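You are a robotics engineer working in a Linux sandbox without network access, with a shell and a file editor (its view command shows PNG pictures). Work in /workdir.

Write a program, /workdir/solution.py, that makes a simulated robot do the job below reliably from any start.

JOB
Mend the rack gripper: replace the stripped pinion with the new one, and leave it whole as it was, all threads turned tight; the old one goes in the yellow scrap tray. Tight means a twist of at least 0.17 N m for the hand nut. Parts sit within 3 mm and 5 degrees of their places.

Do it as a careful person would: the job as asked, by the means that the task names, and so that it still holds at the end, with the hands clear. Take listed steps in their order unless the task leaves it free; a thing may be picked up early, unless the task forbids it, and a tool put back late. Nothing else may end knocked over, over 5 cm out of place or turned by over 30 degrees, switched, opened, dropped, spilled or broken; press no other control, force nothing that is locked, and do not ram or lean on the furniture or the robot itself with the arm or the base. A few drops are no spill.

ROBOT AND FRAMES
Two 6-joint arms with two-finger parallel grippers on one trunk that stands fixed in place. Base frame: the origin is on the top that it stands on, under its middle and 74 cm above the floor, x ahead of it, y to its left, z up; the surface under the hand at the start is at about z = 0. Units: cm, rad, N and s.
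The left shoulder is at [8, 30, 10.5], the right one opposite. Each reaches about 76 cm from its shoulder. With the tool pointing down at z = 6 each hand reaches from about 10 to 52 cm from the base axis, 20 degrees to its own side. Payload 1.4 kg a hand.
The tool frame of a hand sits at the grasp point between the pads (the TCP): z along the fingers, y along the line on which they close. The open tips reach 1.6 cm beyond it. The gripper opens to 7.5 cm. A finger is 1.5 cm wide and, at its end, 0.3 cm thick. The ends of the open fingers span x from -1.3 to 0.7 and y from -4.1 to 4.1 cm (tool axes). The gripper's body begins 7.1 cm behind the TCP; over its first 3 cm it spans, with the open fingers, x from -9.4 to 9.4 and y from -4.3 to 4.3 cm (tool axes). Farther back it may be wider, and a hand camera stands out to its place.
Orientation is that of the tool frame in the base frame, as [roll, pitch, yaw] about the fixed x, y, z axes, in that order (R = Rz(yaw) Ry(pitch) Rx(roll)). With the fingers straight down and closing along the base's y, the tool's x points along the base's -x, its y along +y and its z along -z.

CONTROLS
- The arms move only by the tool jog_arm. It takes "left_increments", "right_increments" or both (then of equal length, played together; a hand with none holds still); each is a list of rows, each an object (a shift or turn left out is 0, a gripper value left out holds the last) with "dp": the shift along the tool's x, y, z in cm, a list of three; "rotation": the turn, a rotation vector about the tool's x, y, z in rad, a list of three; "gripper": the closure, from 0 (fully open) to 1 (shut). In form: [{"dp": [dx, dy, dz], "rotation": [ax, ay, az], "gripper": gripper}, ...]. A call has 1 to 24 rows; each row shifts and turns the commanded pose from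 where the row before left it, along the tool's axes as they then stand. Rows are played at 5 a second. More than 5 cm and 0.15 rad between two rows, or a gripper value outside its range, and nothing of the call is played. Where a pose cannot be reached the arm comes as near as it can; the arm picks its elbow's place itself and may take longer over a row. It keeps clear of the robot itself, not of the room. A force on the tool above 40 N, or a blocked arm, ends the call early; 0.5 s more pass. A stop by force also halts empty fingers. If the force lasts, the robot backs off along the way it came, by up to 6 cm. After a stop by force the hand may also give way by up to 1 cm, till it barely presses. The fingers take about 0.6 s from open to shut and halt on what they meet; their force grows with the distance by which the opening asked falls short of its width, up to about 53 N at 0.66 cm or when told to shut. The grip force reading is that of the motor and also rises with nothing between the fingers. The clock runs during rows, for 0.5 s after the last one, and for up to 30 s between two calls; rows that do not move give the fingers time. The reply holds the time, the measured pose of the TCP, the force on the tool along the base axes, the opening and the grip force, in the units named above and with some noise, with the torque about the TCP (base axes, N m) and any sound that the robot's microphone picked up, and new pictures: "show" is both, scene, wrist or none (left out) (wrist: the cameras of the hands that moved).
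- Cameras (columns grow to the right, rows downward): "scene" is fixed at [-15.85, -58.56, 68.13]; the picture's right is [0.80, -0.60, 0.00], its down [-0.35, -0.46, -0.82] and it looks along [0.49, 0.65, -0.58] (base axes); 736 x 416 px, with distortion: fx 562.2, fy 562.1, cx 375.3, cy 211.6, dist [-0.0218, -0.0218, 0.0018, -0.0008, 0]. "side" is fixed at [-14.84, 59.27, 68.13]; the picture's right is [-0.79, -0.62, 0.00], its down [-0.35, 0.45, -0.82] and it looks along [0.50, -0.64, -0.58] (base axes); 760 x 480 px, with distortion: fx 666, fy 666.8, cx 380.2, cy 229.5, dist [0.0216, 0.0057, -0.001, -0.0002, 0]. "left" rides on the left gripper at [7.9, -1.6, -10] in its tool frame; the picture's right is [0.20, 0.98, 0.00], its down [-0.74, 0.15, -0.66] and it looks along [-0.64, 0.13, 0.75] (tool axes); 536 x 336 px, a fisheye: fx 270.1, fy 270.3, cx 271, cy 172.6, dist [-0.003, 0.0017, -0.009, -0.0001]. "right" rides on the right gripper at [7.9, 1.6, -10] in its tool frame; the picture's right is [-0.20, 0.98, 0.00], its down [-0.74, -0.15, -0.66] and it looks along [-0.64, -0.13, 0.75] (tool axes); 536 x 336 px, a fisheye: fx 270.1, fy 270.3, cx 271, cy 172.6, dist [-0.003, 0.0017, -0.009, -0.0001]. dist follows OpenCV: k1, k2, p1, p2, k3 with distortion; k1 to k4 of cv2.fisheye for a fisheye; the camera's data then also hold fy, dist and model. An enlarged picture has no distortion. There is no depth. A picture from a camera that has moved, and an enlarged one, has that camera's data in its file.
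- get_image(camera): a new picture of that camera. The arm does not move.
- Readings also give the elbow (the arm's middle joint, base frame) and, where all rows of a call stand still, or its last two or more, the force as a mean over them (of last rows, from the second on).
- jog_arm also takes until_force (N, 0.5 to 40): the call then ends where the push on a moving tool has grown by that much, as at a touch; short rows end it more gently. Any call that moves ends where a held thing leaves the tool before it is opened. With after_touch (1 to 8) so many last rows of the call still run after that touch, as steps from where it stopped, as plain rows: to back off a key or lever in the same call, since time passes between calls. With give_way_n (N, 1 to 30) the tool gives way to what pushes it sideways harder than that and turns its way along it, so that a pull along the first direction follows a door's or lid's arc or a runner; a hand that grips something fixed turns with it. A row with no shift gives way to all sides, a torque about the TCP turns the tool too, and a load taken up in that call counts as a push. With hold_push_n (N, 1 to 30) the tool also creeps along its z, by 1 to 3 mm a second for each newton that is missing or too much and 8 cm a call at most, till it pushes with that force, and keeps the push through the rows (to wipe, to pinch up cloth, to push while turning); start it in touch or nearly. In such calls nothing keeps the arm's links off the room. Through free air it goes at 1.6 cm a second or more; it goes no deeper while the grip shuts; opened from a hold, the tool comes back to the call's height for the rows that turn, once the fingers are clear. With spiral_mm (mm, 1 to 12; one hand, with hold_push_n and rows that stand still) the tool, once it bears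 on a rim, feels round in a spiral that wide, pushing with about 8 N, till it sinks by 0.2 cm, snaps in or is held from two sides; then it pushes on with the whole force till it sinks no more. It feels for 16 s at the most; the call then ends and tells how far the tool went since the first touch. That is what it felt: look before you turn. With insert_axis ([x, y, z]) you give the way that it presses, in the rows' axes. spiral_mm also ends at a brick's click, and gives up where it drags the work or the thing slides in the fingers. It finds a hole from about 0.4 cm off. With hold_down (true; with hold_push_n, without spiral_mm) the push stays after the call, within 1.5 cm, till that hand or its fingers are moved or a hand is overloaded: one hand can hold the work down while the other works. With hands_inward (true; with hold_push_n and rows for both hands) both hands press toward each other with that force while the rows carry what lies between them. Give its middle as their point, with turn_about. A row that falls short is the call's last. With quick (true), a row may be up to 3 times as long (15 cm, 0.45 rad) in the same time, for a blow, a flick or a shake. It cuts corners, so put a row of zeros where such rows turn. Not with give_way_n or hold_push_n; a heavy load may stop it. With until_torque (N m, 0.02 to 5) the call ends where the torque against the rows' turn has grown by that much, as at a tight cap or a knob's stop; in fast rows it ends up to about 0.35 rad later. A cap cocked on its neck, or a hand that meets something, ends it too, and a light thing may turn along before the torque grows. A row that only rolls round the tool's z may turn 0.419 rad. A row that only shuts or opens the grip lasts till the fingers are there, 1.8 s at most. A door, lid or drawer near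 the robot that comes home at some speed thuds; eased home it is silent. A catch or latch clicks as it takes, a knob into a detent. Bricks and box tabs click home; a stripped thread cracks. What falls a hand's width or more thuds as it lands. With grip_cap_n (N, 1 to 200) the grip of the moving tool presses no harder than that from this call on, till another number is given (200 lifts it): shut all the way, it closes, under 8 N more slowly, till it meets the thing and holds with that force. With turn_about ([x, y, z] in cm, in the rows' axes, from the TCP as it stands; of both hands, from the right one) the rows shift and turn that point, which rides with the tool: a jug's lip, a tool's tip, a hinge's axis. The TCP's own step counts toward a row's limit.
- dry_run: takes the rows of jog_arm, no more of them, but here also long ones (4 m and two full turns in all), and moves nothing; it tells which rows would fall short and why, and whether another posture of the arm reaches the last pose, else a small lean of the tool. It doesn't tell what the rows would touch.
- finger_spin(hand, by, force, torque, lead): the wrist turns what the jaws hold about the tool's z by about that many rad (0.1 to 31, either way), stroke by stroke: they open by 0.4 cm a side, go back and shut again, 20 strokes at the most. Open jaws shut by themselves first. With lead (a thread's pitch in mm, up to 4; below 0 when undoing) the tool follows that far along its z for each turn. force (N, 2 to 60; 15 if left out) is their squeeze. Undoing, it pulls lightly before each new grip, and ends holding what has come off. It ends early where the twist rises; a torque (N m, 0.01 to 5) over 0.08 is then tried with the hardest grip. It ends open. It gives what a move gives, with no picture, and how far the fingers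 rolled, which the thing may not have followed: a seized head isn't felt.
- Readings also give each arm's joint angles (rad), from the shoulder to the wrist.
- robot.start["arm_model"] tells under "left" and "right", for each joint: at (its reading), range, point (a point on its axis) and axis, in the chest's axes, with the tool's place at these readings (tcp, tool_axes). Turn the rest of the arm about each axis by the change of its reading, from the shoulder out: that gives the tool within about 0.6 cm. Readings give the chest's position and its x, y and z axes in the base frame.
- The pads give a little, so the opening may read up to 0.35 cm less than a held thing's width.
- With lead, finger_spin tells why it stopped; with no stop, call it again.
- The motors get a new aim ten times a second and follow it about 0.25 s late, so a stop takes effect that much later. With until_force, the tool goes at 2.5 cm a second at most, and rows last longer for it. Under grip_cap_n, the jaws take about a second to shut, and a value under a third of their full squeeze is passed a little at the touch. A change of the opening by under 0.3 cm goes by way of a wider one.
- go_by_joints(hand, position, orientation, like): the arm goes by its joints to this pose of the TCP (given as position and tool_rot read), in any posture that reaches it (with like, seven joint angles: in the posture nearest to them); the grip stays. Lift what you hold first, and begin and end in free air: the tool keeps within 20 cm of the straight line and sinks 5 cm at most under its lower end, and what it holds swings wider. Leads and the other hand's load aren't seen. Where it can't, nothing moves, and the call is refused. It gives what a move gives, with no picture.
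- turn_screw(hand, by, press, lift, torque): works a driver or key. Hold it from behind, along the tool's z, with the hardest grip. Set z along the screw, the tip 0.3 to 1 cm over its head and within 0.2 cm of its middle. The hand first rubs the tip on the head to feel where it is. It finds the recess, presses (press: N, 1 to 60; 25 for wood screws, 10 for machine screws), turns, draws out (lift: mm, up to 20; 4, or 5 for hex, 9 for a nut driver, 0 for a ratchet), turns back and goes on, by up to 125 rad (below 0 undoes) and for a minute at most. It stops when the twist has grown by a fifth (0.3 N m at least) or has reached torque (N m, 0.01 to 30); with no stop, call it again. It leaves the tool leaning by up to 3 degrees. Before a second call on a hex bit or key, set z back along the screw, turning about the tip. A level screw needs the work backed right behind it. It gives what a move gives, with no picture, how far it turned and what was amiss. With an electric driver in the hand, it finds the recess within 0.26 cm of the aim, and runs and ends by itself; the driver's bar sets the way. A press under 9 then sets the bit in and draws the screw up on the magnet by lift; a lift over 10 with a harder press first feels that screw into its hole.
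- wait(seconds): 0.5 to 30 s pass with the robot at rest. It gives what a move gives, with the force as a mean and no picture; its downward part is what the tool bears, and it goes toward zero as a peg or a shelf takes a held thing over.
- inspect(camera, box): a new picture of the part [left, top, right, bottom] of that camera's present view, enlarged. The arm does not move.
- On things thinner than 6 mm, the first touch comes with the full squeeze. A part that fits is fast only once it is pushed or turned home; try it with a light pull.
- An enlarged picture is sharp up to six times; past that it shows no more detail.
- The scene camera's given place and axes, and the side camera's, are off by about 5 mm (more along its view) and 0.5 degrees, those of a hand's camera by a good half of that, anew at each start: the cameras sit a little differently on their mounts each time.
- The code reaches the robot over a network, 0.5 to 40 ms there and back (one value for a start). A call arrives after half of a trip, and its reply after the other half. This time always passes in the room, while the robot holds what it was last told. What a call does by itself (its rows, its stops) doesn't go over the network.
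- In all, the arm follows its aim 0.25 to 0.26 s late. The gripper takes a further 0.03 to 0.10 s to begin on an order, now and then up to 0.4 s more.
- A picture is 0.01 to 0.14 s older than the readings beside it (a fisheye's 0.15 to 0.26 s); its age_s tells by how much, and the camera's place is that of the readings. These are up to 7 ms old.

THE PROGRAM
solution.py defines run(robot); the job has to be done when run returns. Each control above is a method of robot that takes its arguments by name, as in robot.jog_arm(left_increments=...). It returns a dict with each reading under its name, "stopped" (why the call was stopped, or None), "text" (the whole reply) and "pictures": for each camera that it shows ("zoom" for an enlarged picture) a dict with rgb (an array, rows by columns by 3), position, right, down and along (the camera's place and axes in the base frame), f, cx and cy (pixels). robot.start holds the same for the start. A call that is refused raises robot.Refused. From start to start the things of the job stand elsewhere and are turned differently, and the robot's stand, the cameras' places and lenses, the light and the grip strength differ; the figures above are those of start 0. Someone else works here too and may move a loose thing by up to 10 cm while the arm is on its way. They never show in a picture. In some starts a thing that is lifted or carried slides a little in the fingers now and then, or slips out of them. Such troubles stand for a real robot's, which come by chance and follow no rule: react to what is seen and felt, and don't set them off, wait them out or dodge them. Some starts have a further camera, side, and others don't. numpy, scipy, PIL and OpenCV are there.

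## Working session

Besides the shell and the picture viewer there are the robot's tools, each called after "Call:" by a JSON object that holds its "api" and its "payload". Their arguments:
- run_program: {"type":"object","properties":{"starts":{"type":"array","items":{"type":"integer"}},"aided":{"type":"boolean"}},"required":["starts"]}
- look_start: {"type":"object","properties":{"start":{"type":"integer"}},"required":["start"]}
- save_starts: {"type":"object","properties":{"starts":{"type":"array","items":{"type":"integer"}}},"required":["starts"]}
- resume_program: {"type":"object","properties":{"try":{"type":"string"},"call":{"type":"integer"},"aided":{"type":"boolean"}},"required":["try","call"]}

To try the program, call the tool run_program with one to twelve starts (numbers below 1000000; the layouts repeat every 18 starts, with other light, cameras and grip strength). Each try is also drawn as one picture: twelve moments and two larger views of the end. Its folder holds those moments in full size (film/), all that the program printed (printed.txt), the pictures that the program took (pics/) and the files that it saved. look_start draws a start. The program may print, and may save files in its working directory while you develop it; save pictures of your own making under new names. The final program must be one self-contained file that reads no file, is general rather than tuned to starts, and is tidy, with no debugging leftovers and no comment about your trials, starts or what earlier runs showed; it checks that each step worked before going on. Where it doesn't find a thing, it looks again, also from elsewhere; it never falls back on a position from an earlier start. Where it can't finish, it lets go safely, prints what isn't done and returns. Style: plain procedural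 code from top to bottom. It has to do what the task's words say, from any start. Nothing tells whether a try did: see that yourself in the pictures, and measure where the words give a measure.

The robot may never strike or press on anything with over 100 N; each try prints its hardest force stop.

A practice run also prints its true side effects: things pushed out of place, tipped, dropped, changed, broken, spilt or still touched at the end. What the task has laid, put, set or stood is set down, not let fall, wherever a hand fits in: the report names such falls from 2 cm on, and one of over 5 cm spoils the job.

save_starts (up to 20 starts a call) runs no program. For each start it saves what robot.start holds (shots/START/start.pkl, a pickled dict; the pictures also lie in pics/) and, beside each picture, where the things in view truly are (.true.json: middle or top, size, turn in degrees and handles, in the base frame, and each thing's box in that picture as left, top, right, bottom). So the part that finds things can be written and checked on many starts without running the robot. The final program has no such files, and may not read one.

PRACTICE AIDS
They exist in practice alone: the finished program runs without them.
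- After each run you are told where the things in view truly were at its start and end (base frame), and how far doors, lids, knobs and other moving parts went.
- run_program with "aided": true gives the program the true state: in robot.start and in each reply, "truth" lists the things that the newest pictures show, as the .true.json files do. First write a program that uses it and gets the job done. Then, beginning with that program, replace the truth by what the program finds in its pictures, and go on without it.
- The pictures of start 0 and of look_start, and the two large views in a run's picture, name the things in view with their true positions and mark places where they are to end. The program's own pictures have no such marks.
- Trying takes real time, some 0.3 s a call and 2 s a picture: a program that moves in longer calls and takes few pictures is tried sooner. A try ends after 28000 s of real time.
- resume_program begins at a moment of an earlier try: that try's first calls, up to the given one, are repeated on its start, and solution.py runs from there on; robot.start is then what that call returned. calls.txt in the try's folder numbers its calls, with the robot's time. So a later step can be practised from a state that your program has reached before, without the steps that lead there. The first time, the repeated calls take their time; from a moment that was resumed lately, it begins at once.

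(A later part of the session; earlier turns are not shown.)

```bash
cd /workdir; cat dev/p6_looking.py dev/p7_finding.py
```

```text
# ---------------------------------------------------------------- looking

def view(robot, room, camera, points=None):
    """A new picture; with points, one that is enlarged to take them in. Its screens are solids that hide things."""
    picture = dict(room["cameras"][camera], screens=[])
    arm = room["arms"].get(camera)
    if arm:
        tool = true_pose(arm)
        picture.update(pose=tool @ arm["mount"], screens=placed(tool, finger_shape(arm["opening"]))[1])
    if points is None:
        picture["rgb"] = robot.get_image(camera=camera)["pictures"][camera]["rgb"]
        if not arm or arm["calibrated"]:
            room["bare"] |= cv2.erode(plan_view(picture, "table", 0), np.ones((3, 3), np.uint8)) > 0.9
        return picture
    size, pixels = np.array(picture["rgb"].shape[1::-1]), project(picture, points)
    low = np.clip(pixels.min(0), 0, size - 24)
    box = [int(v) for v in (*low, *np.clip(pixels.max(0), low + 24, size))]
    zoom = robot.inspect(camera=camera, box=box)["pictures"]["zoom"]
    zoom = {"pose": picture["pose"], "screens": picture["screens"], **{key: zoom[key] for key in ("rgb", "f", "cx", "cy")}}
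    return prepared(zoom, points.mean(0), 75)


def around(points, margin):
    return (points[:, None] + block((-margin, margin), (-margin, margin), [0])).reshape(-1, 3)


def rack_pose(side, shift):
    return upright([0, side * shift, 0], (side < 0) * np.pi)


def housing_shape(room):
    """The body, the racks' fingers and the parts that are known to sit in their places."""
    racks = [placed(rack_pose(side, shift), rack_shape(teeth=False)) for side, shift in zip((1, -1), room["racks"])]
    parts = [placed(inverse(room["housing"]) @ part["pose"], hub_shape() if 0 < part["period"] < 1 else part["shape"])
             for part in room["parts"] if part["seated"] and not part["lost"]]
    return joined([body_shape()] + racks + parts)


def fit_housing(robot, room, camera, span):
    """An enlarged picture of the housing, where it seems to stand in it, and the fit's quality."""
    H = room["housing"]
    picture = view(robot, room, camera, around(carry(H, block((-4.5, 4.5), (-7, 7), (4, 8))), 0.6 * span))
    arm, guesses = room["arms"].get(camera), [H]
    if arm and arm["held"]:
        picture["screens"] += placed(true_pose(arm) @ arm["hold"], arm["held"]["shape"])[1]
    if span > 1:
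        guesses = [H @ upright([0, 0, z], yaw) for z in span * np.linspace(-0.6, 0.6, 5) for yaw in (-0.09, 0, 0.09)]
    return picture, *find_shape(picture, guesses, housing_shape(room), span, [1.5, 1.5, 1.5, 0.06, 0.06, 0.1], 8)


def note_housing(room, pose):
    """The housing stands level on the table at this pose, with the parts that sit on it."""
    pose = upright([*pose[:2, 3], 0], heading(pose))
    for part in room["parts"]:
        if part["seated"]:
            part["pose"] = pose @ inverse(room["housing"]) @ part["pose"]
    room["housing"] = pose


def take_bearings(robot, room, arm, span=0.6):
    """Tell from a picture of the housing where the hand truly is, or that the housing has moved; returns the picture."""
    fits = [fit_housing(robot, room, arm["hand"], span)]
    if fits[0][2] < 0.55:
        fits.append(fit_housing(robot, room, arm["hand"], 3))
    picture, T, quality = max(fits, key=lambda fit: fit[2])
    if quality < GOOD_FIT:
        room["housing lost"] = True
        raise Trouble(f"the {arm['hand']} hand's camera does not make out the housing")
    change = difference(T, room["housing"])
    if length(change[:2]) > 2 or abs(change[5]) > 0.08:
        note_housing(room, T)
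    mend = room["housing"] @ inverse(T)
    arm["offsets"] += np.linalg.solve(forward(arm, arm["joints"] + arm["offsets"])[1],
                                      difference(mend @ true_pose(arm), true_pose(arm)))
    return dict(picture, pose=mend @ picture["pose"], screens=[carry(mend, s) for s in picture["screens"]])


def measure_racks(room, picture):
    """How far each rack's finger stands outward of the place in rack_shape."""
    edges, solids = housing_shape(room)
    picture = dict(picture, screens=picture["screens"] + [carry(room["housing"], s) for s in solids[:5] + solids[9:]])
    for k, side in enumerate((1, -1)):
        guesses = [room["housing"] @ rack_pose(side, shift) for shift in np.arange(-2, 0.9, 0.07)]
        T = best_guesses(picture, guesses, rack_shape(), 0)[0]
        T, quality = fit_shape(picture, T, rack_shape(), [0.02, 0.3, 0.01, 0.001, 0.001, 0.001], (4, 3, 2.5))
        if quality > 0.35:
            room["racks"][k] = side * (inverse(room["housing"]) @ T)[1, 3]


def calibrate_camera(robot, room, arm):
    """Find where the camera sits on the hand from the look of the open fingers."""
    edges = finger_shape(7.5)[0]
    for yaw in (0, 0.9, -0.9, 1.6, -1.6):
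        glide(robot, arm, downward(rest_pose(arm)[:3, 3], yaw), 2.5)
        tool = true_pose(arm)
        picture = dict(view(robot, room, arm["hand"], carry(tool, block([0.7], (-4.6, 4.6), (2.5, -2)))), screens=[])
        T, quality = find_shape(picture, [tool], (edges, []), 0.9, [0.4, 0.4, 0.4, 0.006, 0.006, 0.006])
        if quality > 0.75:
            arm.update(mount=inverse(T) @ picture["pose"], mounted=True)
            return
    raise Trouble(f"the {arm['hand']} hand's camera does not make out its fingers")


def calibrate_arm(robot, room, arm, first):
    """Fit the joints' offsets, and for the first arm the housing's place too, to several views of the housing."""
    H, views = room["housing"], []

    def misfit(x):
        seen = [difference(H @ upright([*x[:2], 0], x[2]) @ tool, forward(arm, joints + x[3:])[0]) for joints, tool in views]
        return np.r_[np.ravel(seen / np.repeat([0.08, 0.006], 3)), x[:3] / [0.8, 0.8, 0.08] * (1 if first else 1000),
                     x[3:] / 0.025]

    def add_view(span):
        _, T, quality = fit_housing(robot, room, arm["hand"], span)
        if quality > GOOD_FIT:
            views.append((arm["joints"], inverse(T) @ true_pose(arm)))
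            x = least_squares(misfit, np.zeros(9)).x
            note_housing(room, H @ upright([*x[:2], 0], x[2]))
            arm["offsets"] = x[3:]

    for swerve in (0, 0.25, -0.25):
        if not views:
            go_to_look(robot, room, arm, H[:3, 3], swerve)
            add_view(4)
    if not views:
        room["housing lost"] = True
        raise Trouble(f"the {arm['hand']} hand's camera does not make out the housing")
    for roll in (1.2, -1.2, 0) if first else ():
        arrive(robot, room, arm, over_housing(room, arm, roll))
        add_view(1.2)
    arm["calibrated"] = True


def fit_part(picture, guesses, part, span, tries=2):
    return find_shape(picture, guesses, part["shape"], span, [1, 1, 1, 0.05, 0.05, 0.2 if part["period"] else 0.001], tries)


def note_pose(room, part, T, quality=1.0):
    """Note where a part is seen, and whether that is its place in the housing; a nut may stand higher on its stud.

    Tells whether the sighting counts: a poor one does not, nor one in mid-air, nor one of a like part known to be there.
    """
    likes = [other for other in room["parts"]
             if other["name"] != part["name"] and other["period"] == part["period"] and not other["lost"]]
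    grounded = -3.5 < carry(T, part["outline"])[:, 2].min() < (10.5 if at_housing(room, T[:3, 3], 2) else 3.5)
    if quality < GOOD_FIT or not grounded or any(length(T[:3, 3] - other["pose"][:3, 3]) < 1.8 for other in likes):
        return False
    if not askew(T):
        T = upright(T[:3, 3], heading(T))
    place = room["housing"] @ part["place"]
    miss = difference(T, place)
    rise = np.clip(miss[2], 0, THREAD_LENGTH if part["colour"] == "blue" else 0)
    seated = not askew(T) and length(miss[:2]) < 0.45 and abs(miss[2] - rise) < 0.5
    if part["colour"] == "tinted":
        seated = seated and abs(wrap(heading(T) - heading(place), np.pi)) < 0.1
    part.update(pose=raised(place, rise) if seated else T, seated=seated, lost=False)
    return True


def view_among(robot, room, camera, points):
    """An enlarged picture in which the housing counts as a screen."""
    picture = view(robot, room, camera, points)
    return dict(picture, screens=picture["screens"] + [carry(room["housing"], s) for s in housing_shape(room)[1][:9]])


def sight_part(robot, room, camera, part, span):
    """Look closely at a part that should lie near its noted pose; tells whether it does, and notes how."""
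    pose = part["pose"]
    picture = view_among(robot, room, camera, around(part_points(part), span + 0.2))
    guesses = [pose @ upright([0, 0, 0], yaw) for yaw in (np.linspace(-0.19, 0.19, 7) if part["period"] else [0])]
    if part["colour"] == "blue":
        guesses.append(pose @ frame([0, 0, part["height"]], turn([np.pi, 0, 0])))
    return note_pose(room, part, *fit_part(picture, guesses, part, span))


def resting_turns(part):
    """Rotations in which a fallen part may have come to rest."""
    if part["colour"] == "tinted":
        tilts, ways, yaws = (0.25, 0.5, 0.8, 1.1), 8, np.arange(18) * np.pi / 18
    else:
        tilts, ways, yaws = (0.4, np.pi / 2, 2.1), 16, np.unique(np.arange(3) * part["period"] / 3)
    tips = [(0, 0, 0)] + [(np.pi, 0, 0)] * (part["colour"] != "tinted")
    tips += [tilt * point for tilt in tilts for point in circle(0, 0, 0, 1, ways)[:, :3]]
    return [turn(tip) @ turn([0, 0, yaw]) for tip in tips for yaw in yaws]


def search_for(robot, room, camera, part, place, span):
    """Look for a part that may lie anyhow, on the table or the housing, within span of the line of sight to a place."""
    reach = span + part["radius"]
    picture = view_among(robot, room, camera, place + block((-reach, reach), (-reach, reach), (-1, 1)))
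    eye, guesses = picture["pose"][:3, 3], []
    for R in resting_turns(part):
        points = part["outline"] @ R.T
        for level in (0, FLOOR, DECK, 6.2, STUD_TOP):
            middle = at_height(eye, place, level + points[:, 2].mean() - points[:, 2].min())
            if level == 0 or at_housing(room, middle, span):
                guesses.append(frame(middle - points.mean(0), R))
    coarse = dict(prepared(picture, place, 40 / part["radius"]), screens=[])
    outline = (part["shape"][0][::3], part["shape"][1])
    fits = [fit_shape(coarse, T, part["shape"], [1, 1, 1, 0.15, 0.15, 0.2 if part["period"] else 0.001], (6, 5, 4, 3, 2.5))
            for T in best_guesses(coarse, guesses, outline, span)[:40]]
    best = [T for T, _ in sorted(fits, key=lambda fit: -fit[1])[:8]]
    return note_pose(room, part, *fit_part(picture, best, part, 0.2, 8))


def check_hold(robot, room, arm):
    """Measure how the part lies in the fingers."""
    part, tool = arm["held"], true_pose(arm)
    picture = view(robot, room, arm["hand"], around(carry(tool @ arm["hold"], part["outline"]), 0.4))
    T, quality = fit_part(picture, [tool @ arm["hold"]], part, 0.6)
    if quality < 0.62:
        guesses = [tool @ frame([0, 0, 1], turn([0, tilt, 0])) @ frame([0, 0, slide - 1]) @ arm["hold"]
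                   for tilt in np.linspace(-0.6, 0.6, 9) for slide in (0, 0.4)]
        T, quality = fit_part(picture, guesses, part, 0.8, 6)
    if quality > GOOD_FIT:
        arm["hold"] = inverse(tool) @ T
    return quality > GOOD_FIT


# ---------------------------------------------------------------- finding things

def fixed_pictures(robot, room):
    return [(camera, view(robot, room, camera)) for camera in room["cameras"] if camera not in room["arms"]]


def pictures_from_everywhere(robot, room, near):
    """Yields cameras, their pictures and, for a hand's, the place that it looks at: ever more places around near."""
    for x, y, swerve in ((0, 0, 0), (0, 0, 0.4), (0, 13, 0), (0, -13, 0), (-13, 0, 0), (8, 0, 0),
                         (0, 30, 0), (0, -30, 0), (-18, 20, 0), (-18, -20, 0), (0, 0, -0.4)):
        if not swerve:
            yield from ((camera, picture, None) for camera, picture in fixed_pictures(robot, room))
        place = np.array([near[0] + x, near[1] + y, 0])
        arm = min(room["arms"].values(), key=lambda arm: polar(arm, place)[0] - 8 * arm["calibrated"])
        make_ready(robot, room, arm)
        try:
            go_to_look(robot, room, arm, place, swerve)
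        except NoWay:
            continue
        if arm["held"] is None:
            open_clear(robot, room, arm, 7.5)
        yield arm["hand"], view(robot, room, arm["hand"]), place


def find_housing(robot, room):
    before = room["housing"]
    for camera, picture, _ in pictures_from_everywhere(robot, room, before[:2, 3]):
        for score, pose in spot(picture, "red")[:2]:
            if score > 0.1:
                note_housing(room, upright(pose[:3, 3], heading(before) + wrap(heading(pose) - heading(before), np.pi)))
                _, T, quality = fit_housing(robot, room, camera, 2)
                if quality > 0.4:
                    room["housing lost"] = False
                    middle = at_height(picture["pose"][:3, 3], carry(T, [0, 0, DECK]), DECK)
                    return note_housing(room, upright(middle, heading(T)))
                note_housing(room, before)
    raise Trouble("the gripper is nowhere to be seen")


def find_tray(robot, room):
    for _, picture, _ in pictures_from_everywhere(robot, room, room["housing"][:2, 3]):
        radius, pose = spot_tray(picture)
        if radius > 3.2:
            room["tray"] = pose
            return
    raise Trouble("the yellow tray is nowhere to be seen")


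def recognise(robot, room, camera, picture, part):
    """Try the places in this picture where the part may stand alone; notes it if one of them bears a closer look."""
    for score, pose in spot(picture, part["colour"]):
        trial = dict(part, pose=pose)
        if score > 0.25 and sight_part(robot, room, camera, trial, 1.2) and lean(trial["pose"]) < 0.2:
            return note_pose(room, part, upright([*trial["pose"][:2, 3], 0], heading(trial["pose"])))
    return False


def find_part(robot, room, part):
    for camera, picture, place in pictures_from_everywhere(robot, room, part["pose"][:2, 3]):
        if recognise(robot, room, camera, picture, part):
            return
        if place is None:
            continue
        if at_housing(room, place, 3):
            take_bearings(robot, room, room["arms"][camera], 1.5)
            trial = dict(part, pose=room["housing"] @ part["place"])
            if sight_part(robot, room, camera, trial, 1) and note_pose(room, part, trial["pose"]):
                return
        places = [(place + [0, 0, 4.5 if at_housing(room, place) else 1], 7)]
        if part["colour"] != "tinted":
            places = [(pose[:3, 3] + [0, 0, 1], 1.2) for score, pose in spot(picture, part["colour"], alone=False)
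                      if score > 0.2 and length(pose[:3, 3] - place) < 18]
        if any(search_for(robot, room, camera, part, *where) for where in places):
            return
    raise Trouble(f"the {part['name']} is nowhere to be seen")


def lies_in_tray(robot, room, arm, part):
    """Tells whether the hand's camera sees the tray's yellow all around the part."""
    picture, ring = view(robot, room, arm["hand"]), np.abs(length(GRID - part["pose"][:2, 3]) - 2.5) < 0.5
    return plan_view(picture, "yellow", 1)[ring].mean() > 2 * plan_view(picture, "table", 1)[ring].mean() + 0.15


def keep_track(robot, room):
    """Note it if someone has moved the tray or the new pinion."""
    for camera, picture in fixed_pictures(robot, room):
        radius, pose = spot_tray(picture)
        if radius > 4.2 and length(pose[:2, 3] - room["tray"][:2, 3]) > 3:
            room["tray"] = pose
        for part in room["parts"]:
            if part["colour"] == "white" and not part["seated"]:
                score, pose = spot(picture, "white")[0]
                if score > 0.75 and length(pose[:2, 3] - part["pose"][:2, 3]) > 3:
                    recognise(robot, room, camera, picture, part)


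def make_ready(robot, room, arm):
    for other in room["arms"].values():
        if not other["mounted"]:
            calibrate_camera(robot, room, other)
        elif other is not arm:
            withdraw(robot, room, other)
    if not arm["calibrated"] and not room["housing lost"]:
        calibrate_arm(robot, room, arm, not any(other["calibrated"] for other in room["arms"].values()))
```

```bash
cd /workdir; cat dev/p8_handling.py
```

```text
# ---------------------------------------------------------------- handling parts

def grasp_for(room, arm, part, pose, need=0.4, square=True):
    """The best tool pose for taking a part at this pose; None if the arm has none.

    A grasp that need not be square may lean against the part's axis, and lie off the cover's middle.
    """
    cover, depth = part["colour"] == "tinted", (part["height"] - part["grip"]) / 2
    yaws = (0, np.pi) if cover else YAWS + np.arctan2(pose[2, 1], pose[2, 0] + 1e-6)
    fingers, bottom = hand_points(part["gape"]), carry(pose, part["outline"])[:, 2].min()
    choices = []
    for yaw in yaws:
        middle = pose @ downward([0, 0, part["grip"] + depth], yaw)
        for pitch in [0] if square else np.arange(-20, 20) * np.pi / 20:
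            for along in (0, -1.3, 1.3, -2.6, 2.6) if cover and not square else [0]:
                T = middle @ frame([along, 0, 0], turn([0, pitch, 0]))
                if np.pi - lean(T) < MOST_LEAN:
                    sunk = max(bottom + 0.1 - carry(T, fingers + [0, 0, depth - TIP])[:, 2].min(), 0)
                    if sunk < depth + 0.1:
                        choices.append((6 * abs(pitch) + 0.4 * abs(along) + 4 * sunk + 2 * abs(T[2, 1]),
                                        raised(T @ frame([0, 0, depth - TIP]), sunk)))
    return best_pose(room, arm, choices, part, need)


def free_spot(room, part, arms):
    """A bare place near the housing where each of the arms can set the part down and take it again."""
    H = room["housing"]
    spare = CELL * cv2.distanceTransform(((ground(room, [part]) == 0) & room["bare"]).astype(np.uint8), cv2.DIST_L2, 5)
    spare -= part["radius"]
    costs = length(GRID - H[:2, 3] + [5, 0]) + 15 * np.maximum(2.6 - spare, 0) + 3 * np.maximum(12 - GRID[..., 0], 0)
    for other in room["parts"]:
        if other["colour"] == "white" and other is not part:
            costs += 3 * np.maximum(part["radius"] + 8 - length(GRID - other["pose"][:2, 3]), 0)
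    for arm in arms:
        radii = length(GRID - arm["pivots"][0, :2])
        costs += 3 * np.maximum(radii - 34, 0) + 3 * np.maximum(19 - radii, 0)
    for need in (1.6, 0.4):
        left = np.where(spare > 1.2, costs, np.inf)
        for _ in range(15):
            cell = GRID[np.unravel_index(left.argmin(), left.shape)]
            pose = upright([*cell, 0], heading(H))
            if left.min() < np.inf and all(grasp_for(room, arm, part, pose, need) is not None for arm in arms):
                return pose
            left[length(GRID - cell) < 3] = np.inf
    raise Trouble(f"there is no free place for the {part['name']}")


def approach_housing(robot, room, arm, T):
    """Before the hand comes down to T among the housing's parts, see from above that it still stands there."""
    if T is not None and at_housing(room, T[:3, 3]) and length(meant_pose(arm)[:2, 3] - T[:2, 3]) > 5:
        travel(robot, room, arm, raised(T, max(12.8 - T[2, 3], 0)))
        take_bearings(robot, room, arm, 1.5)


def hover_over(robot, room, arm, part, choose):
    """Bring the open fingers exactly over a part; choose gives the grasp. Returns it, or None if the part is gone."""
    open_clear(robot, room, arm, part["gape"])
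    approach_housing(robot, room, arm, choose())
    grasp = choose()
    for attempt in range(7):
        if grasp is None:
            return None
        before, rough = part["pose"], attempt == 0 and not part["seated"]
        clearance = max(1.6 if part["colour"] == "tinted" else 0.7, 2.2 * rough)
        hover = grasp @ frame([0, 0, carry(inverse(grasp), part_points(part))[:, 2].min() - TIP - clearance])
        arrive(robot, room, arm, hover)
        if at_housing(room, part["pose"][:3, 3]):
            take_bearings(robot, room, arm)
        if not part["seated"] and not sight_part(robot, room, arm["hand"], part, 2.5 if rough else 0.5):
            part["lost"] = True
            return None
        move = part["pose"] @ inverse(before)
        if part["colour"] != "tinted":
            axis = np.cross(before[:3, 2], part["pose"][:3, 2])
            move = frame(part["pose"][:3, 3], turn(axis)) @ frame(-before[:3, 3])
        miss = difference(move @ hover, true_pose(arm))
        alike = before[:3, 2] @ part["pose"][:3, 2] > 0.99
        settled = length(miss[:2]) < 0.1 + 0.03 * attempt and abs(miss[2]) < 0.3 + 0.04 * attempt
        if alike and settled and abs(miss[5]) < 0.025 + 0.005 * attempt and not rough:
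            return move @ grasp
        grasp = move @ grasp if attempt and alike and length(miss[:3]) < 1 else choose()
    raise Trouble(f"the hand does not settle over the {part['name']}")


def pick_up(robot, room, arm, part, need, square):
    """Grip a part and lift it clear, unless it is not found where it was or cannot be reached after all."""
    make_ready(robot, room, arm)
    grasp = hover_over(robot, room, arm, part, lambda: grasp_for(room, arm, part, part["pose"], need, square))
    if grasp is None:
        return
    glide(robot, arm, grasp)
    if held_up(arm) > 0.55:
        part["lost"] = True
        raise Trouble(f"the fingers met something on their way down to the {part['name']}")
    part["squeezed"] = part["width"] - 0.7
    set_opening(robot, arm, part["squeezed"])
    if not -0.25 < arm["opening"] - part["width"] < 0.45:
        part["lost"] = True
        raise Trouble(f"the fingers have no proper hold of the {part['name']}")
    hold = inverse(true_pose(arm)) @ part["pose"]
    aside = carry(hold, [0, 0, (part["grip"] + part["height"]) / 2])[1]
    arm.update(held=part, hold=frame([0, -aside, 0]) @ hold)
    part["seated"] = False
    lowest = part_points(part)[:, 2].min()
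    shift_up(robot, arm, max(STUD_TOP + 0.7 - lowest, 0.8) if at_housing(room, part["pose"][:3, 3]) else 0.8)


def held_square(arm):
    return np.pi - lean(arm["hold"]) < 0.15 and abs(arm["hold"][0, 3]) < 0.8


def stance(arm):
    """The frame under the held part, in the tool's, that is level when the part is as upright as the hand can turn it."""
    hold = arm["hold"]
    axis = np.cross([0, 0, -1], hold[:3, 2])
    R = turn(-max(np.pi - lean(hold) - MOST_LEAN, 0) * axis / (length(axis) + 1e-9)) @ hold[:3, :3]
    points = carry(hold, arm["held"]["outline"]) @ R
    lowest = min(points[:, 2].min(), (hand_points(arm["opening"]) @ R)[:, 2].min())
    return frame(R @ [*points[:, :2].mean(0), lowest], R)


def let_go(robot, arm):
    part = arm["held"]
    shift_up(robot, arm, np.clip(held_up(arm) - 0.05, 0, 1))
    if not part["seated"]:
        part["pose"] = true_pose(arm) @ arm["hold"]
    arm["held"] = None
    set_opening(robot, arm, part["gape"])
    shift_up(robot, arm, max(part_points(part)[:, 2].max() + 0.8 + TIP - meant_pose(arm)[2, 3], 0), 0.8)


def placing_for(room, arm, goal, yaws=YAWS, need=0.4):
    below = inverse(stance(arm))
    tool = best_pose(room, arm, [(0, goal @ upright([0, 0, 0], yaw) @ below) for yaw in yaws], arm["held"], need)
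    if tool is None:
        raise Trouble(f"the {arm['hand']} hand cannot bring the {arm['held']['name']} to its place")
    return tool


def touch_down(robot, arm, depth):
    """Go down in steps till the hand no longer follows; tells whether that happened within this depth."""
    for _ in range(int(depth / 0.5)):
        before = held_up(arm)
        shift_up(robot, arm, -0.5, 0.3)
        if held_up(arm) > max(before + 0.23, 0.35):
            return True
    return False


def set_down(robot, room, arm, goal):
    """Lower the held part till it stands at goal, let it go and see how it lies."""
    part = arm["held"]
    travel(robot, room, arm, raised(placing_for(room, arm, goal), 2.6))
    check_hold(robot, room, arm)
    tool = raised(placing_for(room, arm, goal), 2.6)
    if length(difference(tool, meant_pose(arm))[3:]) > 0.1:
        travel(robot, room, arm, tool)
    shift_up(robot, arm, -0.6, 0.3)
    if not touch_down(robot, arm, 6) or (true_pose(arm) @ stance(arm))[2, 3] > goal[2, 3] + 1.9:
        room["bare"] &= length(GRID - goal[:2, 3]) > part["radius"]
        raise Trouble(f"the {part['name']} does not come to stand where it should")
    let_go(robot, arm)
    if lean(part["pose"]) < 0.6:
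        part["pose"] = upright([*part["pose"][:2, 3], part_points(part)[:, 2].min()], heading(part["pose"]))
    part["lost"] = not sight_part(robot, room, arm["hand"], part, 0.8)


def take(robot, room, part, wanted):
    """Get the part squarely into the wanted arm's hand; if need be, by way of the table and the other arm."""
    arms = sorted(room["arms"].values(), key=lambda arm: arm is not wanted)
    for _ in range(8):
        if part["lost"]:
            find_part(robot, room, part)
        kinds = [(-3, True)] if part["seated"] else [(0.4, True), (0.4, False), (0, False), (-3, False)]
        able = ((arm, *kind) for kind in kinds for arm in arms
                if grasp_for(room, arm, part, part["pose"], *kind) is not None)
        arm, need, square = next(able, (None, 0, False))
        if arm is None:
            part["lost"] = True
            raise Trouble(f"neither hand can get at the {part['name']}")
        pick_up(robot, room, arm, part, need, square)
        if arm["held"]:
            if arm is wanted and held_square(arm):
                return
            set_down(robot, room, arm, free_spot(room, part, [arm, wanted]))
    raise Trouble(f"the {part['name']} cannot be picked up")


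def press_home(robot, arm, tool, entries):
    """Lower the held part to the tool pose, pausing where it has entered by a little; tells whether it got there."""
    for height in entries:
        glide(robot, arm, raised(tool, height - 0.55), 0.25)
        if held_up(arm) > 0.35:
            return False
    glide(robot, arm, raised(tool, -0.3), 0.3)
    return true_pose(arm)[2, 3] < tool[2, 3] + 0.25


def seat(robot, room, arm, place, entries):
    """Put the held part on its pin or studs, at this place in the housing. Its foot meets them at the entries' heights."""
    part, entries = arm["held"], np.subtract(entries, place[2, 3])
    yaws = (0, np.pi) if part["colour"] == "tinted" else YAWS
    approach_housing(robot, room, arm, placing_for(room, arm, room["housing"] @ place, yaws, -3))
    for k, nudge in enumerate(np.r_[np.zeros((1, 6)), circle(0, 0, 0, -0.11, 4), circle(0, 0, 0, 0.17, 5)][:, :3]):
        aimed = place @ upright(nudge, 0.04 * wrap(k, 3) * (part["colour"] == "white"))
        for attempt in range(5):
            arrive(robot, room, arm, raised(placing_for(room, arm, room["housing"] @ aimed, yaws, -3), entries[0] + 0.5))
            take_bearings(robot, room, arm)
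            if not (check_hold(robot, room, arm) and held_square(arm)):
                raise Trouble(f"the {part['name']} does not lie right in the fingers")
            tool = placing_for(room, arm, room["housing"] @ aimed, yaws, -3)
            miss = difference(raised(tool, entries[0] + 0.5), true_pose(arm))
            if length(miss[:2]) < 0.06 + 0.015 * attempt and length(miss[3:]) < 0.02 + 0.005 * attempt:
                break
        if press_home(robot, arm, tool, entries):
            part.update(pose=room["housing"] @ place, seated=True)
            return
        glide(robot, arm, raised(tool, entries[0] + 0.7))
    raise Trouble(f"the {part['name']} does not go into its place")


def confirm_seat(robot, room, arm, part):
    correct_aim(arm, 0.8)
    part["lost"] = True
    take_bearings(robot, room, arm)
    part["lost"] = not sight_part(robot, room, arm["hand"], part, 0.5)
    if part["lost"] or not part["seated"]:
        raise Trouble(f"the {part['name']} does not sit in its place")


def push_rack(robot, room, arm, side, shift, miss):
    """Shut the jaws loosely around the place where a rack's finger belongs, which slides it there."""
    def goal():
        poses = [room["housing"] @ downward([0, side * (FINGER_Y + shift), 8.9 + TIP], yaw) for yaw in (0, np.pi)]
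        return min(poses, key=lambda T: abs(wrap(heading(T) - polar(arm, T[:3, 3])[1])))

    gape = 2.6 + 2 * abs(miss)
    open_clear(robot, room, arm, gape)
    for _ in range(2):
        arrive(robot, room, arm, raised(goal(), 1.7))
        take_bearings(robot, room, arm)
    glide(robot, arm, goal())
    if held_up(arm) < 0.55:
        for opening in (1.9, 1.45, gape):
            set_opening(robot, arm, opening)
    shift_up(robot, arm, 2.2, 0.8)


# ---------------------------------------------------------------- threads

def stroke_ends(arm, place):
    """The yaws between which the hand can turn about this place in one stroke."""
    yaws = polar(arm, place)[1] + np.arange(-2.3, 2.31, 0.08)
    stops = np.flatnonzero([True] + [joints_for(arm, downward(place, yaw), 0.05) is None for yaw in yaws] + [True])
    widest = np.diff(stops).argmax()
    if stops[widest + 1] - stops[widest] < 8:
        raise Trouble(f"the {arm['hand']} hand cannot turn at the stud")
    return yaws[stops[widest]], yaws[stops[widest + 1] - 2]


def hand_yaw(arm):
    here = meant_pose(arm)
    return polar(arm, here[:3, 3])[1] + wrap(heading(here) - polar(arm, here[:3, 3])[1])


def stroke(robot, arm, place, yaw, opening=None, lift=0.0, **options):
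    """Set the fingers, then turn, higher by lift, about the upright line through the place; ends there at this yaw."""
    here, first = meant_pose(arm), hand_yaw(arm)
    shares = np.cumsum(np.r_[0.35, np.ones(int(abs(yaw - first) / 0.36)), 0.35])
    poses = [downward(here[:3, 3] + share * (place - here[:3, 3]), first + share * (yaw - first))
             for share in shares / shares[-1]]
    if lift:
        poses = [raised(pose, lift) for pose in [here, here] + poses + poses[-1:]] + poses[-1:]
    return play(robot, arm, [leaning_joints(arm, pose) for pose in poses], opening, **options)


def turn_back(robot, arm, nut, yaw):
    """Let go of the nut and turn to this yaw, with the fingertips above the pinion's hub."""
    stroke(robot, arm, nut_grasp(nut), yaw, nut["gape"], 0.7)
    correct_aim(arm, 0.5)


def nut_grasp(nut):
    return nut["pose"][:3, 3] + [0, 0, nut["grip"] + TIP]


def comes_off(robot, arm):
    """Pull lightly on the nut; tells whether it follows."""
    before = true_pose(arm)[2, 3]
    for least in (0.08, 0.45):
        shift_up(robot, arm, 0.55, 0.3)
        if true_pose(arm)[2, 3] - before < least:
            return False
    return True


def get_to_nut(robot, room, arm, nut):
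    """Lower the open fingers around a nut on its stud; returns the ends of a stroke."""
    make_ready(robot, room, arm)
    ends = stroke_ends(arm, nut_grasp(nut) + [0, 0, 1.5])
    yaw = np.clip(heading(room["housing"]), ends[0] + 0.2, ends[1] - 0.2)
    glide(robot, arm, hover_over(robot, room, arm, nut, lambda: downward(nut_grasp(nut), yaw)), 0.5)
    if held_up(arm) > 0.55:
        raise Trouble(f"the fingers met something on their way down to the {nut['name']}")
    return ends


def unscrew(robot, room, arm, nut):
    """Turn a nut off its stud; ends holding it above the stud."""
    first, last = get_to_nut(robot, room, arm, nut)
    top = DECK + 0.8 + THREAD_LENGTH
    for _ in range(int(60 / (last - first))):
        turn_back(robot, arm, nut, first)
        nut["pose"] = raised(nut["pose"], min(THREAD_LEAD * (last - first), top - nut["pose"][2, 3]))
        nut["squeezed"] = nut["width"] - 0.7
        stroke(robot, arm, nut_grasp(nut), last, nut["squeezed"])
        if arm["opening"] < nut["width"] - 0.3:
            raise Trouble(f"the fingers have no proper hold of the {nut['name']}")
        if nut["pose"][2, 3] > top - 0.05:
            hold = inverse(true_pose(arm)) @ upright([*true_pose(arm)[:2, 3], nut["pose"][2, 3]])
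            if comes_off(robot, arm):
                arm.update(held=nut, hold=hold)
                nut["seated"] = False
                return shift_up(robot, arm, 0.5)
    raise Trouble(f"the {nut['name']} does not come off")


def tighten(robot, arm, nut, first):
    """Turn on in small steps; tells whether the twist on the nut has risen well above what counts as tight."""
    if hand_yaw(arm) < first + 0.8:
        turn_back(robot, arm, nut, first + 1.2)
        set_opening(robot, arm, 0)
    twists, tight = [0], False
    while len(twists) < 10 and not tight:
        twists.append(stroke(robot, arm, nut_grasp(nut), hand_yaw(arm) - 0.08)[arm["hand"] + "_moment"][2])
        tight = twists[-1] > 0.33 or min(twists[-2:]) > 0.28
    play(robot, arm, [0.7 * arm["joints"] + 0.3 * arm["meant"]])
    return tight


def screw_on(robot, arm, nut):
    """Turn a nut down its stud till it is tight; the fingers are around it."""
    first, last = stroke_ends(arm, nut_grasp(nut) + [0, 0, 1.5])
    for _ in range(int(70 / (last - first))):
        begin = hand_yaw(arm)
        reply = stroke(robot, arm, nut_grasp(nut) - [0, 0, 0.1], first, nut["width"] - 0.7, until_torque=0.15)
        if arm["opening"] < nut["width"] - 0.3:
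            raise Trouble(f"the fingers have no proper hold of the {nut['name']}")
        nut["pose"] = raised(nut["pose"], max(THREAD_LEAD * (hand_yaw(arm) - begin), DECK + 0.8 - nut["pose"][2, 3]))
        if reply["stopped"] and tighten(robot, arm, nut, first):
            return
        turn_back(robot, arm, nut, last)
    raise Trouble(f"the {nut['name']} does not get tight")
```

```bash
cd /workdir; cat dev/p9_job.py; cat dev/log.py; cat dev/drive_drop.py; cat dev/dbg.py
```

```text
# ---------------------------------------------------------------- the job

def new_room(start):
    """What is known of the room; until the housing is seen, it is supposed to stand between the arms."""
    arms = {hand: new_arm(start, hand) for hand in ("left", "right")}
    H = frame(sum(rest_pose(arm)[:3, 3] for arm in arms.values()) * [0.5, 0.5, 0])
    parts = [dict(new_part(name, colour, (x, 0, z)), pose=H @ frame([x, 0, z])) for name, colour, x, z in (
        ("near nut", "blue", -STUD_X, DECK + 0.8), ("far nut", "blue", STUD_X, DECK + 0.8), ("cover", "tinted", 0, DECK),
        ("stripped pinion", "brown", 0, FLOOR), ("new pinion", "white", 0, FLOOR))]
    parts[-1]["lost"] = True
    return {"arms": arms, "housing": H, "housing lost": True, "racks": [0.0, 0.0], "tray": None, "parts": parts,
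            "cameras": {name: dict(picture, pose=camera_pose(picture), green=table_colour(picture))
                        for name, picture in start["pictures"].items()},
            "bare": np.zeros(GRID.shape[:2], bool)}


def worker(room):
    return min(room["arms"].values(), key=lambda arm: polar(arm, room["housing"][:3, 3])[0] - 2 * arm["calibrated"])


def look_at_racks(robot, room, arm):
    make_ready(robot, room, arm)
    travel(robot, room, arm, over_housing(room, arm))
    open_clear(robot, room, arm, 7.5)
    measure_racks(room, take_bearings(robot, room, arm, 1.5))


def survey(robot, room):
    """Calibrate the hand that will work on the housing, and note where the racks stand."""
    arm = worker(room)
    look_at_racks(robot, room, arm)
    view(robot, room, arm["hand"])
    room["rack places"] = list(room["racks"])


def square_racks(robot, room):
    """Slide the racks back if they have crept from where they stood."""
    arm = worker(room)
    for tries in range(6):
        look_at_racks(robot, room, arm)
        misses = np.subtract(room["racks"], room["rack places"])
        k = np.abs(misses).argmax()
        if max(abs(misses[k]), abs(misses[0] - misses[1])) < 0.16 + 0.015 * tries:
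            return
        push_rack(robot, room, arm, (1, -1)[k], room["rack places"][k], misses[k])
    raise Trouble("the racks do not go back to their places")


def take_off(robot, room, part):
    """Take a nut or the cover off the housing and set it down on the table."""
    arm = worker(room)
    keep_track(robot, room)
    place = free_spot(room, part, [arm])
    if part["seated"] and part["colour"] == "blue":
        unscrew(robot, room, arm, part)
    else:
        take(robot, room, part, arm)
    set_down(robot, room, arm, place)


def scrap(robot, room, part):
    keep_track(robot, room)
    arm = worker(room)
    if polar(arm, room["tray"][:3, 3])[0] > 43:
        arm = min(room["arms"].values(), key=lambda arm: polar(arm, room["tray"][:3, 3])[0])
    if length(part["pose"][:2, 3] - room["tray"][:2, 3]) < 9:
        make_ready(robot, room, arm)
        go_to_look(robot, room, arm, part["pose"][:3, 3])
        if lies_in_tray(robot, room, arm, part):
            return
    take(robot, room, part, arm)
    for least in (4.4, 4, 3.4):
        travel(robot, room, arm, raised(placing_for(room, arm, room["tray"]), 7))
        radius, pose = spot_tray(view(robot, room, arm["hand"]))
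        if radius < 1.5:
            break
        room["tray"] = pose
        if radius > least:
            set_down(robot, room, arm, pose)
            if part["lost"] or not lies_in_tray(robot, room, arm, part):
                raise Trouble(f"the {part['name']} is not seen in the tray")
            return
    room["tray"] = None
    raise Trouble("the tray is not where it was")


def fit_in(robot, room, part):
    """Put the new pinion on its pin, in mesh with the racks, or the cover on its studs."""
    if part["seated"]:
        return
    arm = worker(room)
    if part["colour"] == "white":
        square_racks(robot, room)
    take(robot, room, part, arm)
    if part["colour"] == "tinted":
        seat(robot, room, arm, part["place"], (STUD_TOP, FLOOR + 2.4))
    else:
        seat(robot, room, arm, part["place"] @ upright([0, 0, 0], np.mean(room["racks"]) / PITCH_RADIUS), (PIN_TOP, DECK))
    let_go(robot, arm)
    confirm_seat(robot, room, arm, part)


def fit_nut(robot, room, nut):
    arm = worker(room)
    if nut["seated"]:
        get_to_nut(robot, room, arm, nut)
    else:
        take(robot, room, nut, arm)
        seat(robot, room, arm, raised(nut["place"], THREAD_LENGTH), [STUD_TOP])
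        arm["held"] = None
    screw_on(robot, arm, nut)
    set_opening(robot, arm, nut["gape"])
    shift_up(robot, arm, 2.5, 0.8)
    confirm_seat(robot, room, arm, nut)
    if nut["pose"][2, 3] > nut["place"][2, 3] + 0.35:
        unscrew(robot, room, arm, nut)
        raise Trouble(f"the {nut['name']} got tight before it reached the cover")


def free_hands(robot, room):
    """Lift the hands straight up from whatever they are at, and set down what they hold."""
    for arm in room["arms"].values():
        if arm["held"] is None and arm["opening"] < 6:
            set_opening(robot, arm, min(arm["opening"] + 0.8, 6.25))
        if meant_pose(arm)[2, 3] < 12.5:
            with suppress(NoWay):
                shift_up(robot, arm, 13 - meant_pose(arm)[2, 3], 1)
                correct_aim(arm, 0.7)
    for arm in room["arms"].values():
        if arm["held"]:
            set_down(robot, room, arm, free_spot(room, arm["held"], [arm]))


def find_things(robot, room):
    if room["housing lost"]:
        find_housing(robot, room)
    if room["tray"] is None:
        find_tray(robot, room)
    for part in room["parts"]:
        if part["lost"]:
            find_part(robot, room, part)


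def clear_hands(robot, room):
    for arm in room["arms"].values():
        withdraw(robot, room, arm)


def attempt(robot, room, step, *arguments):
    """Do a step, and after trouble do it again with free hands; tells whether it was done."""
    for tries in range(10):
        try:
            if tries:
                free_hands(robot, room)
            if step is not clear_hands:
                find_things(robot, room)
            step(robot, room, *arguments)
            return True
        except (Trouble, robot.Refused) as trouble:
            print("Trouble:", trouble)
    return False


def run(robot):
    room = new_room(robot.start)
    near, far, cover, old, new = room["parts"]
    steps = [("look the gripper over", survey), ("take off the near nut", take_off, near),
             ("take off the far nut", take_off, far), ("take off the cover", take_off, cover),
             ("scrap the stripped pinion", scrap, old), ("fit the new pinion", fit_in, new),
             ("fit the cover", fit_in, cover), ("screw on the far nut", fit_nut, far),
             ("screw on the near nut", fit_nut, near), ("leave the racks as they were", square_racks)]
    while steps and attempt(robot, room, *steps[0][1:]):
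        steps.pop(0)
    if steps:
        attempt(robot, room, free_hands)
    if not attempt(robot, room, clear_hands):
        steps.append(("take the hands away",))
    print("Not done: " + ", ".join(step[0] for step in steps) if steps else "Done.")
"""Development logging wrapped round sol's functions."""
from dbg import *
import time,traceback
LOG=open('log.txt','w');T0=time.time();STATE={'n':0,'calls':0,'clock':0,'truth':[]}
def say(*a):
    print('%3d %5.0f'%(STATE['calls'],STATE['clock']),*a,file=LOG,flush=True)
class Spy:
    def __init__(s,robot,first=0):s.robot=robot;s.start=robot.start;s.Refused=robot.Refused;STATE['calls']=first
    def __getattr__(s,name):
        def f(**k):
            r=getattr(s.robot,name)(**k);STATE['calls']+=1
            STATE['clock']=r.get('clock',STATE['clock']);STATE['reply']=r if 'left_force' in r else STATE.get('reply')
            if r.get('truth'):
                STATE['truth']=r['truth'];now=tr('finger rack')
                if now.count(';') and now!=STATE.get('racks'):say('RACKS',now);STATE['racks']=now
                for n in('leaflet','scrap tray','parts bin','housing','dish'):
                    now=tr(n)
                    if now and now!=STATE.get(n):say('THING',n,now);STATE[n]=now
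            if r.get('stopped'):say('STOPPED',r['stopped'])
            for l in r['text'].split('\n'):
                if 'sound' in l or 'hear' in l or 'short' in l:say('TEXT',l)
            return r
        return f
def tr(name=None):
    return '; '.join(f"{t['centre']} y{t['yaw']:.0f} t{t['tilt']}" for t in STATE['truth'] if name in t['name'] and 'centre' in t)
def P(T):return '-' if T is None else f'{T[:3,3]} y{np.degrees(heading(T)):.1f} t{np.degrees(lean(T)):.1f}'
def key(part):return {'blue':'hand nut','tinted':'gear cover','brown':'stripped','white':'new pinion'}[part['colour']]
def wrapf(name,after=None,before=None):
    f=getattr(sol,name)
    def g(*a,**k):
        b=before(*a,**k) if before else None
        r=f(*a,**k)
        if after:after(r,b,*a,**k)
        return r
    setattr(sol,name,g)
def fs(r,b,picture,guesses,shape,*a,**k):
    STATE['q']=r[1];n=STATE['calls']
    cv2.imwrite('f%03d.jpg'%n,overlay(picture,r[0],shape,k=1),[1,88]);STATE['pic']=picture
    pickle.dump((dict(picture,tones=None,field=None,rgb=picture['rgb'].round().astype('u1')),guesses,r,STATE['truth']),open('f%03d.pkl'%n,'wb'));pickle.dump((shape,a,k),open('s%03d.pkl'%n,'wb'))
def force(arm):
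    r=STATE['reply'];h=arm['hand'];return f"F{r[h+'_force']} Mz{r[h+'_moment'][2]} o{r[h+'_opening']} g{r[h+'_grasp_force']}"
def err(arm):return show(difference(true_pose(arm),meant_pose(arm)))
wrapf('find_shape',fs)
wrapf('take_bearings',lambda r,b,robot,room,arm,*a:say('  bearings q%.2f'%STATE['q'],show(difference(true_pose(arm),b)),'err',err(arm)),lambda robot,room,arm,*a:true_pose(arm))
wrapf('calibrate_camera',lambda r,b,robot,room,arm:say('mount q%.2f'%STATE['q'],show(difference(arm['mount'],b))),lambda robot,room,arm:arm['mount'])
wrapf('calibrate_arm',lambda r,b,robot,room,arm,f:say('calibrated',arm['hand'],'q%.2f'%STATE['q'],P(room['housing']),tr('housing'),arm['offsets']*1000))
wrapf('find_housing',lambda r,b,robot,room:say('housing q%.2f'%STATE['q'],P(room['housing'])))
wrapf('find_tray',lambda r,b,robot,room:say('tray',P(room['tray']),tr('tray')))
wrapf('sight_part',lambda r,b,robot,room,c,part,span:say('  sight',c,part['name'],r,'q%.2f'%STATE['q'],P(part['pose']),'true',tr(key(part))))
wrapf('search_for',lambda r,b,robot,room,c,part,place,span:say('  search',c,part['name'],place,r,'q%.2f'%STATE['q'],P(part['pose']),part['seated'],'true',tr(key(part)),'%.0fs'%(time.time()-b)),lambda *a:time.time())
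wrapf('note_pose',lambda r,b,room,part,T,*a:say('    noted',r,P(T),'off place',show(difference(T,room['housing']@part['place']))[:3]) if at_housing(room,T[:3,3]) else None)
wrapf('lies_in_tray',lambda r,b,*a:say('  in tray',r))
wrapf('pick_up',None,lambda robot,room,arm,part,need,square:say('pick_up',arm['hand'],part['name'],need,square))
wrapf('check_hold',lambda r,b,robot,room,arm:say('  hold',r,'q%.2f'%STATE['q'],show(difference(arm['hold'],b)),P(true_pose(arm)@arm['hold']),'true',tr(key(arm['held']))),lambda robot,room,arm:arm['hold'])
wrapf('fit_shape',lambda r,b,*a,**k:STATE.setdefault('qs',[]).append(round(r[1],2)))
wrapf('measure_racks',lambda r,b,room,p:say('racks',np.array(room['racks']),np.array(STATE['qs'][-2:]),tr('finger rack')))
wrapf('free_spot',lambda r,b,room,part,arms:say('spot',part['name'],P(r)))
wrapf('glide',lambda r,b,robot,arm,T,*a:say('    glide',arm['hand'],P(T),'err',err(arm),force(arm)))
wrapf('travel',lambda r,b,robot,room,arm,T:say('    travel',arm['hand'],P(T),'err',err(arm)))
wrapf('arrive',lambda r,b,robot,room,arm,T:say('    arrive',arm['hand'],P(T),'err',err(arm)))
wrapf('stroke',lambda r,b,robot,arm,*a,**k:say('    stroke err',err(arm),force(arm),tr('hand nut')))
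wrapf('press_home',lambda r,b,*a:say('  press_home',r,tr('pinion'),tr('cover'),tr('rack')))
wrapf('tighten',lambda r,b,*a:say('  tighten',r))
wrapf('spot_tray',lambda r,b,p:(say('  tray spot %.1f'%r[0],P(r[1])),pickle.dump(p,open('t%03d.pkl'%STATE['calls'],'wb'))))
_attempt=sol.attempt
def attempt(robot,room,step,*a):
    STATE['room']=room;STATE['step']=step.__name__+' '+(a[0]['name'] if a else '')
    r=_attempt(robot,room,step,*a);keep(room,STATE['step']);return r
sol.attempt=attempt
def shout(*a):
    print(*a)
    if a[0]=='Trouble:':say('!!!!!',a[1],'| nuts',tr('hand nut'),'| cover',tr('gear cover'),'| old',tr('stripped'),'| new',tr('new pinion'));keep(STATE['room'],'trouble')
    else:say('END',*a,'| nuts',tr('hand nut'),'| cover',tr('gear cover'),'| old',tr('stripped'),'| new',tr('new pinion'),'| racks',tr('finger rack'),'| H',tr('housing'))
sol.print=shout
def keep(room,name):
    pickle.dump(room,open('room%d.pkl'%STATE['calls'],'wb'));say('=====',name,'real %.0f'%(time.time()-T0))
def restore(robot,run,call):
    room=pickle.load(open(f'/workdir/runs/{run}/room{call}.pkl','rb'))
    for arm in room['arms'].values():note_reply(arm,robot.start) if 'left_position' in robot.start else None
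    return Spy(robot,call),room
import sys; sys.path.insert(0,'/workdir/dev')
from log import *
PLAN={'take_off cover':1,'fit_in cover':1}
class Dropper(Spy):
    def jog_arm(s,**k):
        call=Spy.__getattr__(s,'jog_arm')
        key=[n for n in k if n.endswith('increments')][0];arm=STATE['room']['arms'][key.split('_')[0]];step=STATE['step'];rows=k[key]
        if arm['held'] and step in s.plan and len(rows)>7 and 'dp' in rows[0] and sum(length(r['dp'][:2]) for r in rows)>5:
            share=s.plan.pop(step);way=np.cumsum([length(r['dp'][:2]) for r in rows]);n=int(np.searchsorted(way,share*way[-1]))
            part=arm['held'];rows=[dict(r) for r in rows[:n+2]]
            rows[max(len(rows)-3,0)]['gripper']=max(1-(part['width']+1)/7.5,0)
            call(**dict(k,**{key:rows}))
            r=call(**{key:[{'gripper':1-part['squeezed']/7.5}]});say('INJECTED drop of',part['name'],'share %.2f'%share,r[arm['hand']+'_position'])
            return dict(r,stopped='the held thing left the tool')
        return call(**k)
def run(robot):
    spy=Dropper(robot);rng=np.random.default_rng(int(robot.start['pictures']['scene']['rgb'].sum()))
    spy.plan={k:(rng.uniform(0.05,0.7) if k[0] in 'ts' else rng.uniform(0.3,1)) for k,p in PLAN.items() if rng.random()<p}
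    if rng.random()<.5 and 'side' in robot.start['pictures']:
        spy.start=dict(robot.start,pictures={k:v for k,v in robot.start['pictures'].items() if k!='side'});print('no side camera')
    try:sol.run(spy)
    except Exception:traceback.print_exc(file=sys.stdout)
import sys,pickle,os; sys.path.insert(0,'/workdir/dev')
import sol
from sol import *
np.set_printoptions(precision=2,suppress=True,linewidth=200)
def show(d): return np.r_[d[:3],np.degrees(d[3:6])]
def overlay(pic,T,shape,im=None,k=2,col=None):
    if im is None: im=cv2.resize(pic['rgb'][:,:,::-1].astype('u1'),None,fx=k,fy=k,interpolation=cv2.INTER_CUBIC)
    e=visible_edges(pic,T,shape)
    if len(e):
        px,n=edge_pixels(pic,T,e);off,s=nearest_edges(pic,px,n,3)
        for u,o,g in zip(px,off,s):cv2.circle(im,(int(u[0]*k+k/2),int(u[1]*k+k/2)),2,col or((0,255,0) if abs(o)<1.2 and g>1.8 else (255,0,255)),-1)
    return im
def truth(r,names=('hand nut','gear cover','stripped pinion','new pinion','finger rack')):
    return '; '.join(f"{t['name']} {t['centre']} y{t['yaw']} t{t['tilt']}" for t in r.get('truth',[]) if t['name'] in names)
```

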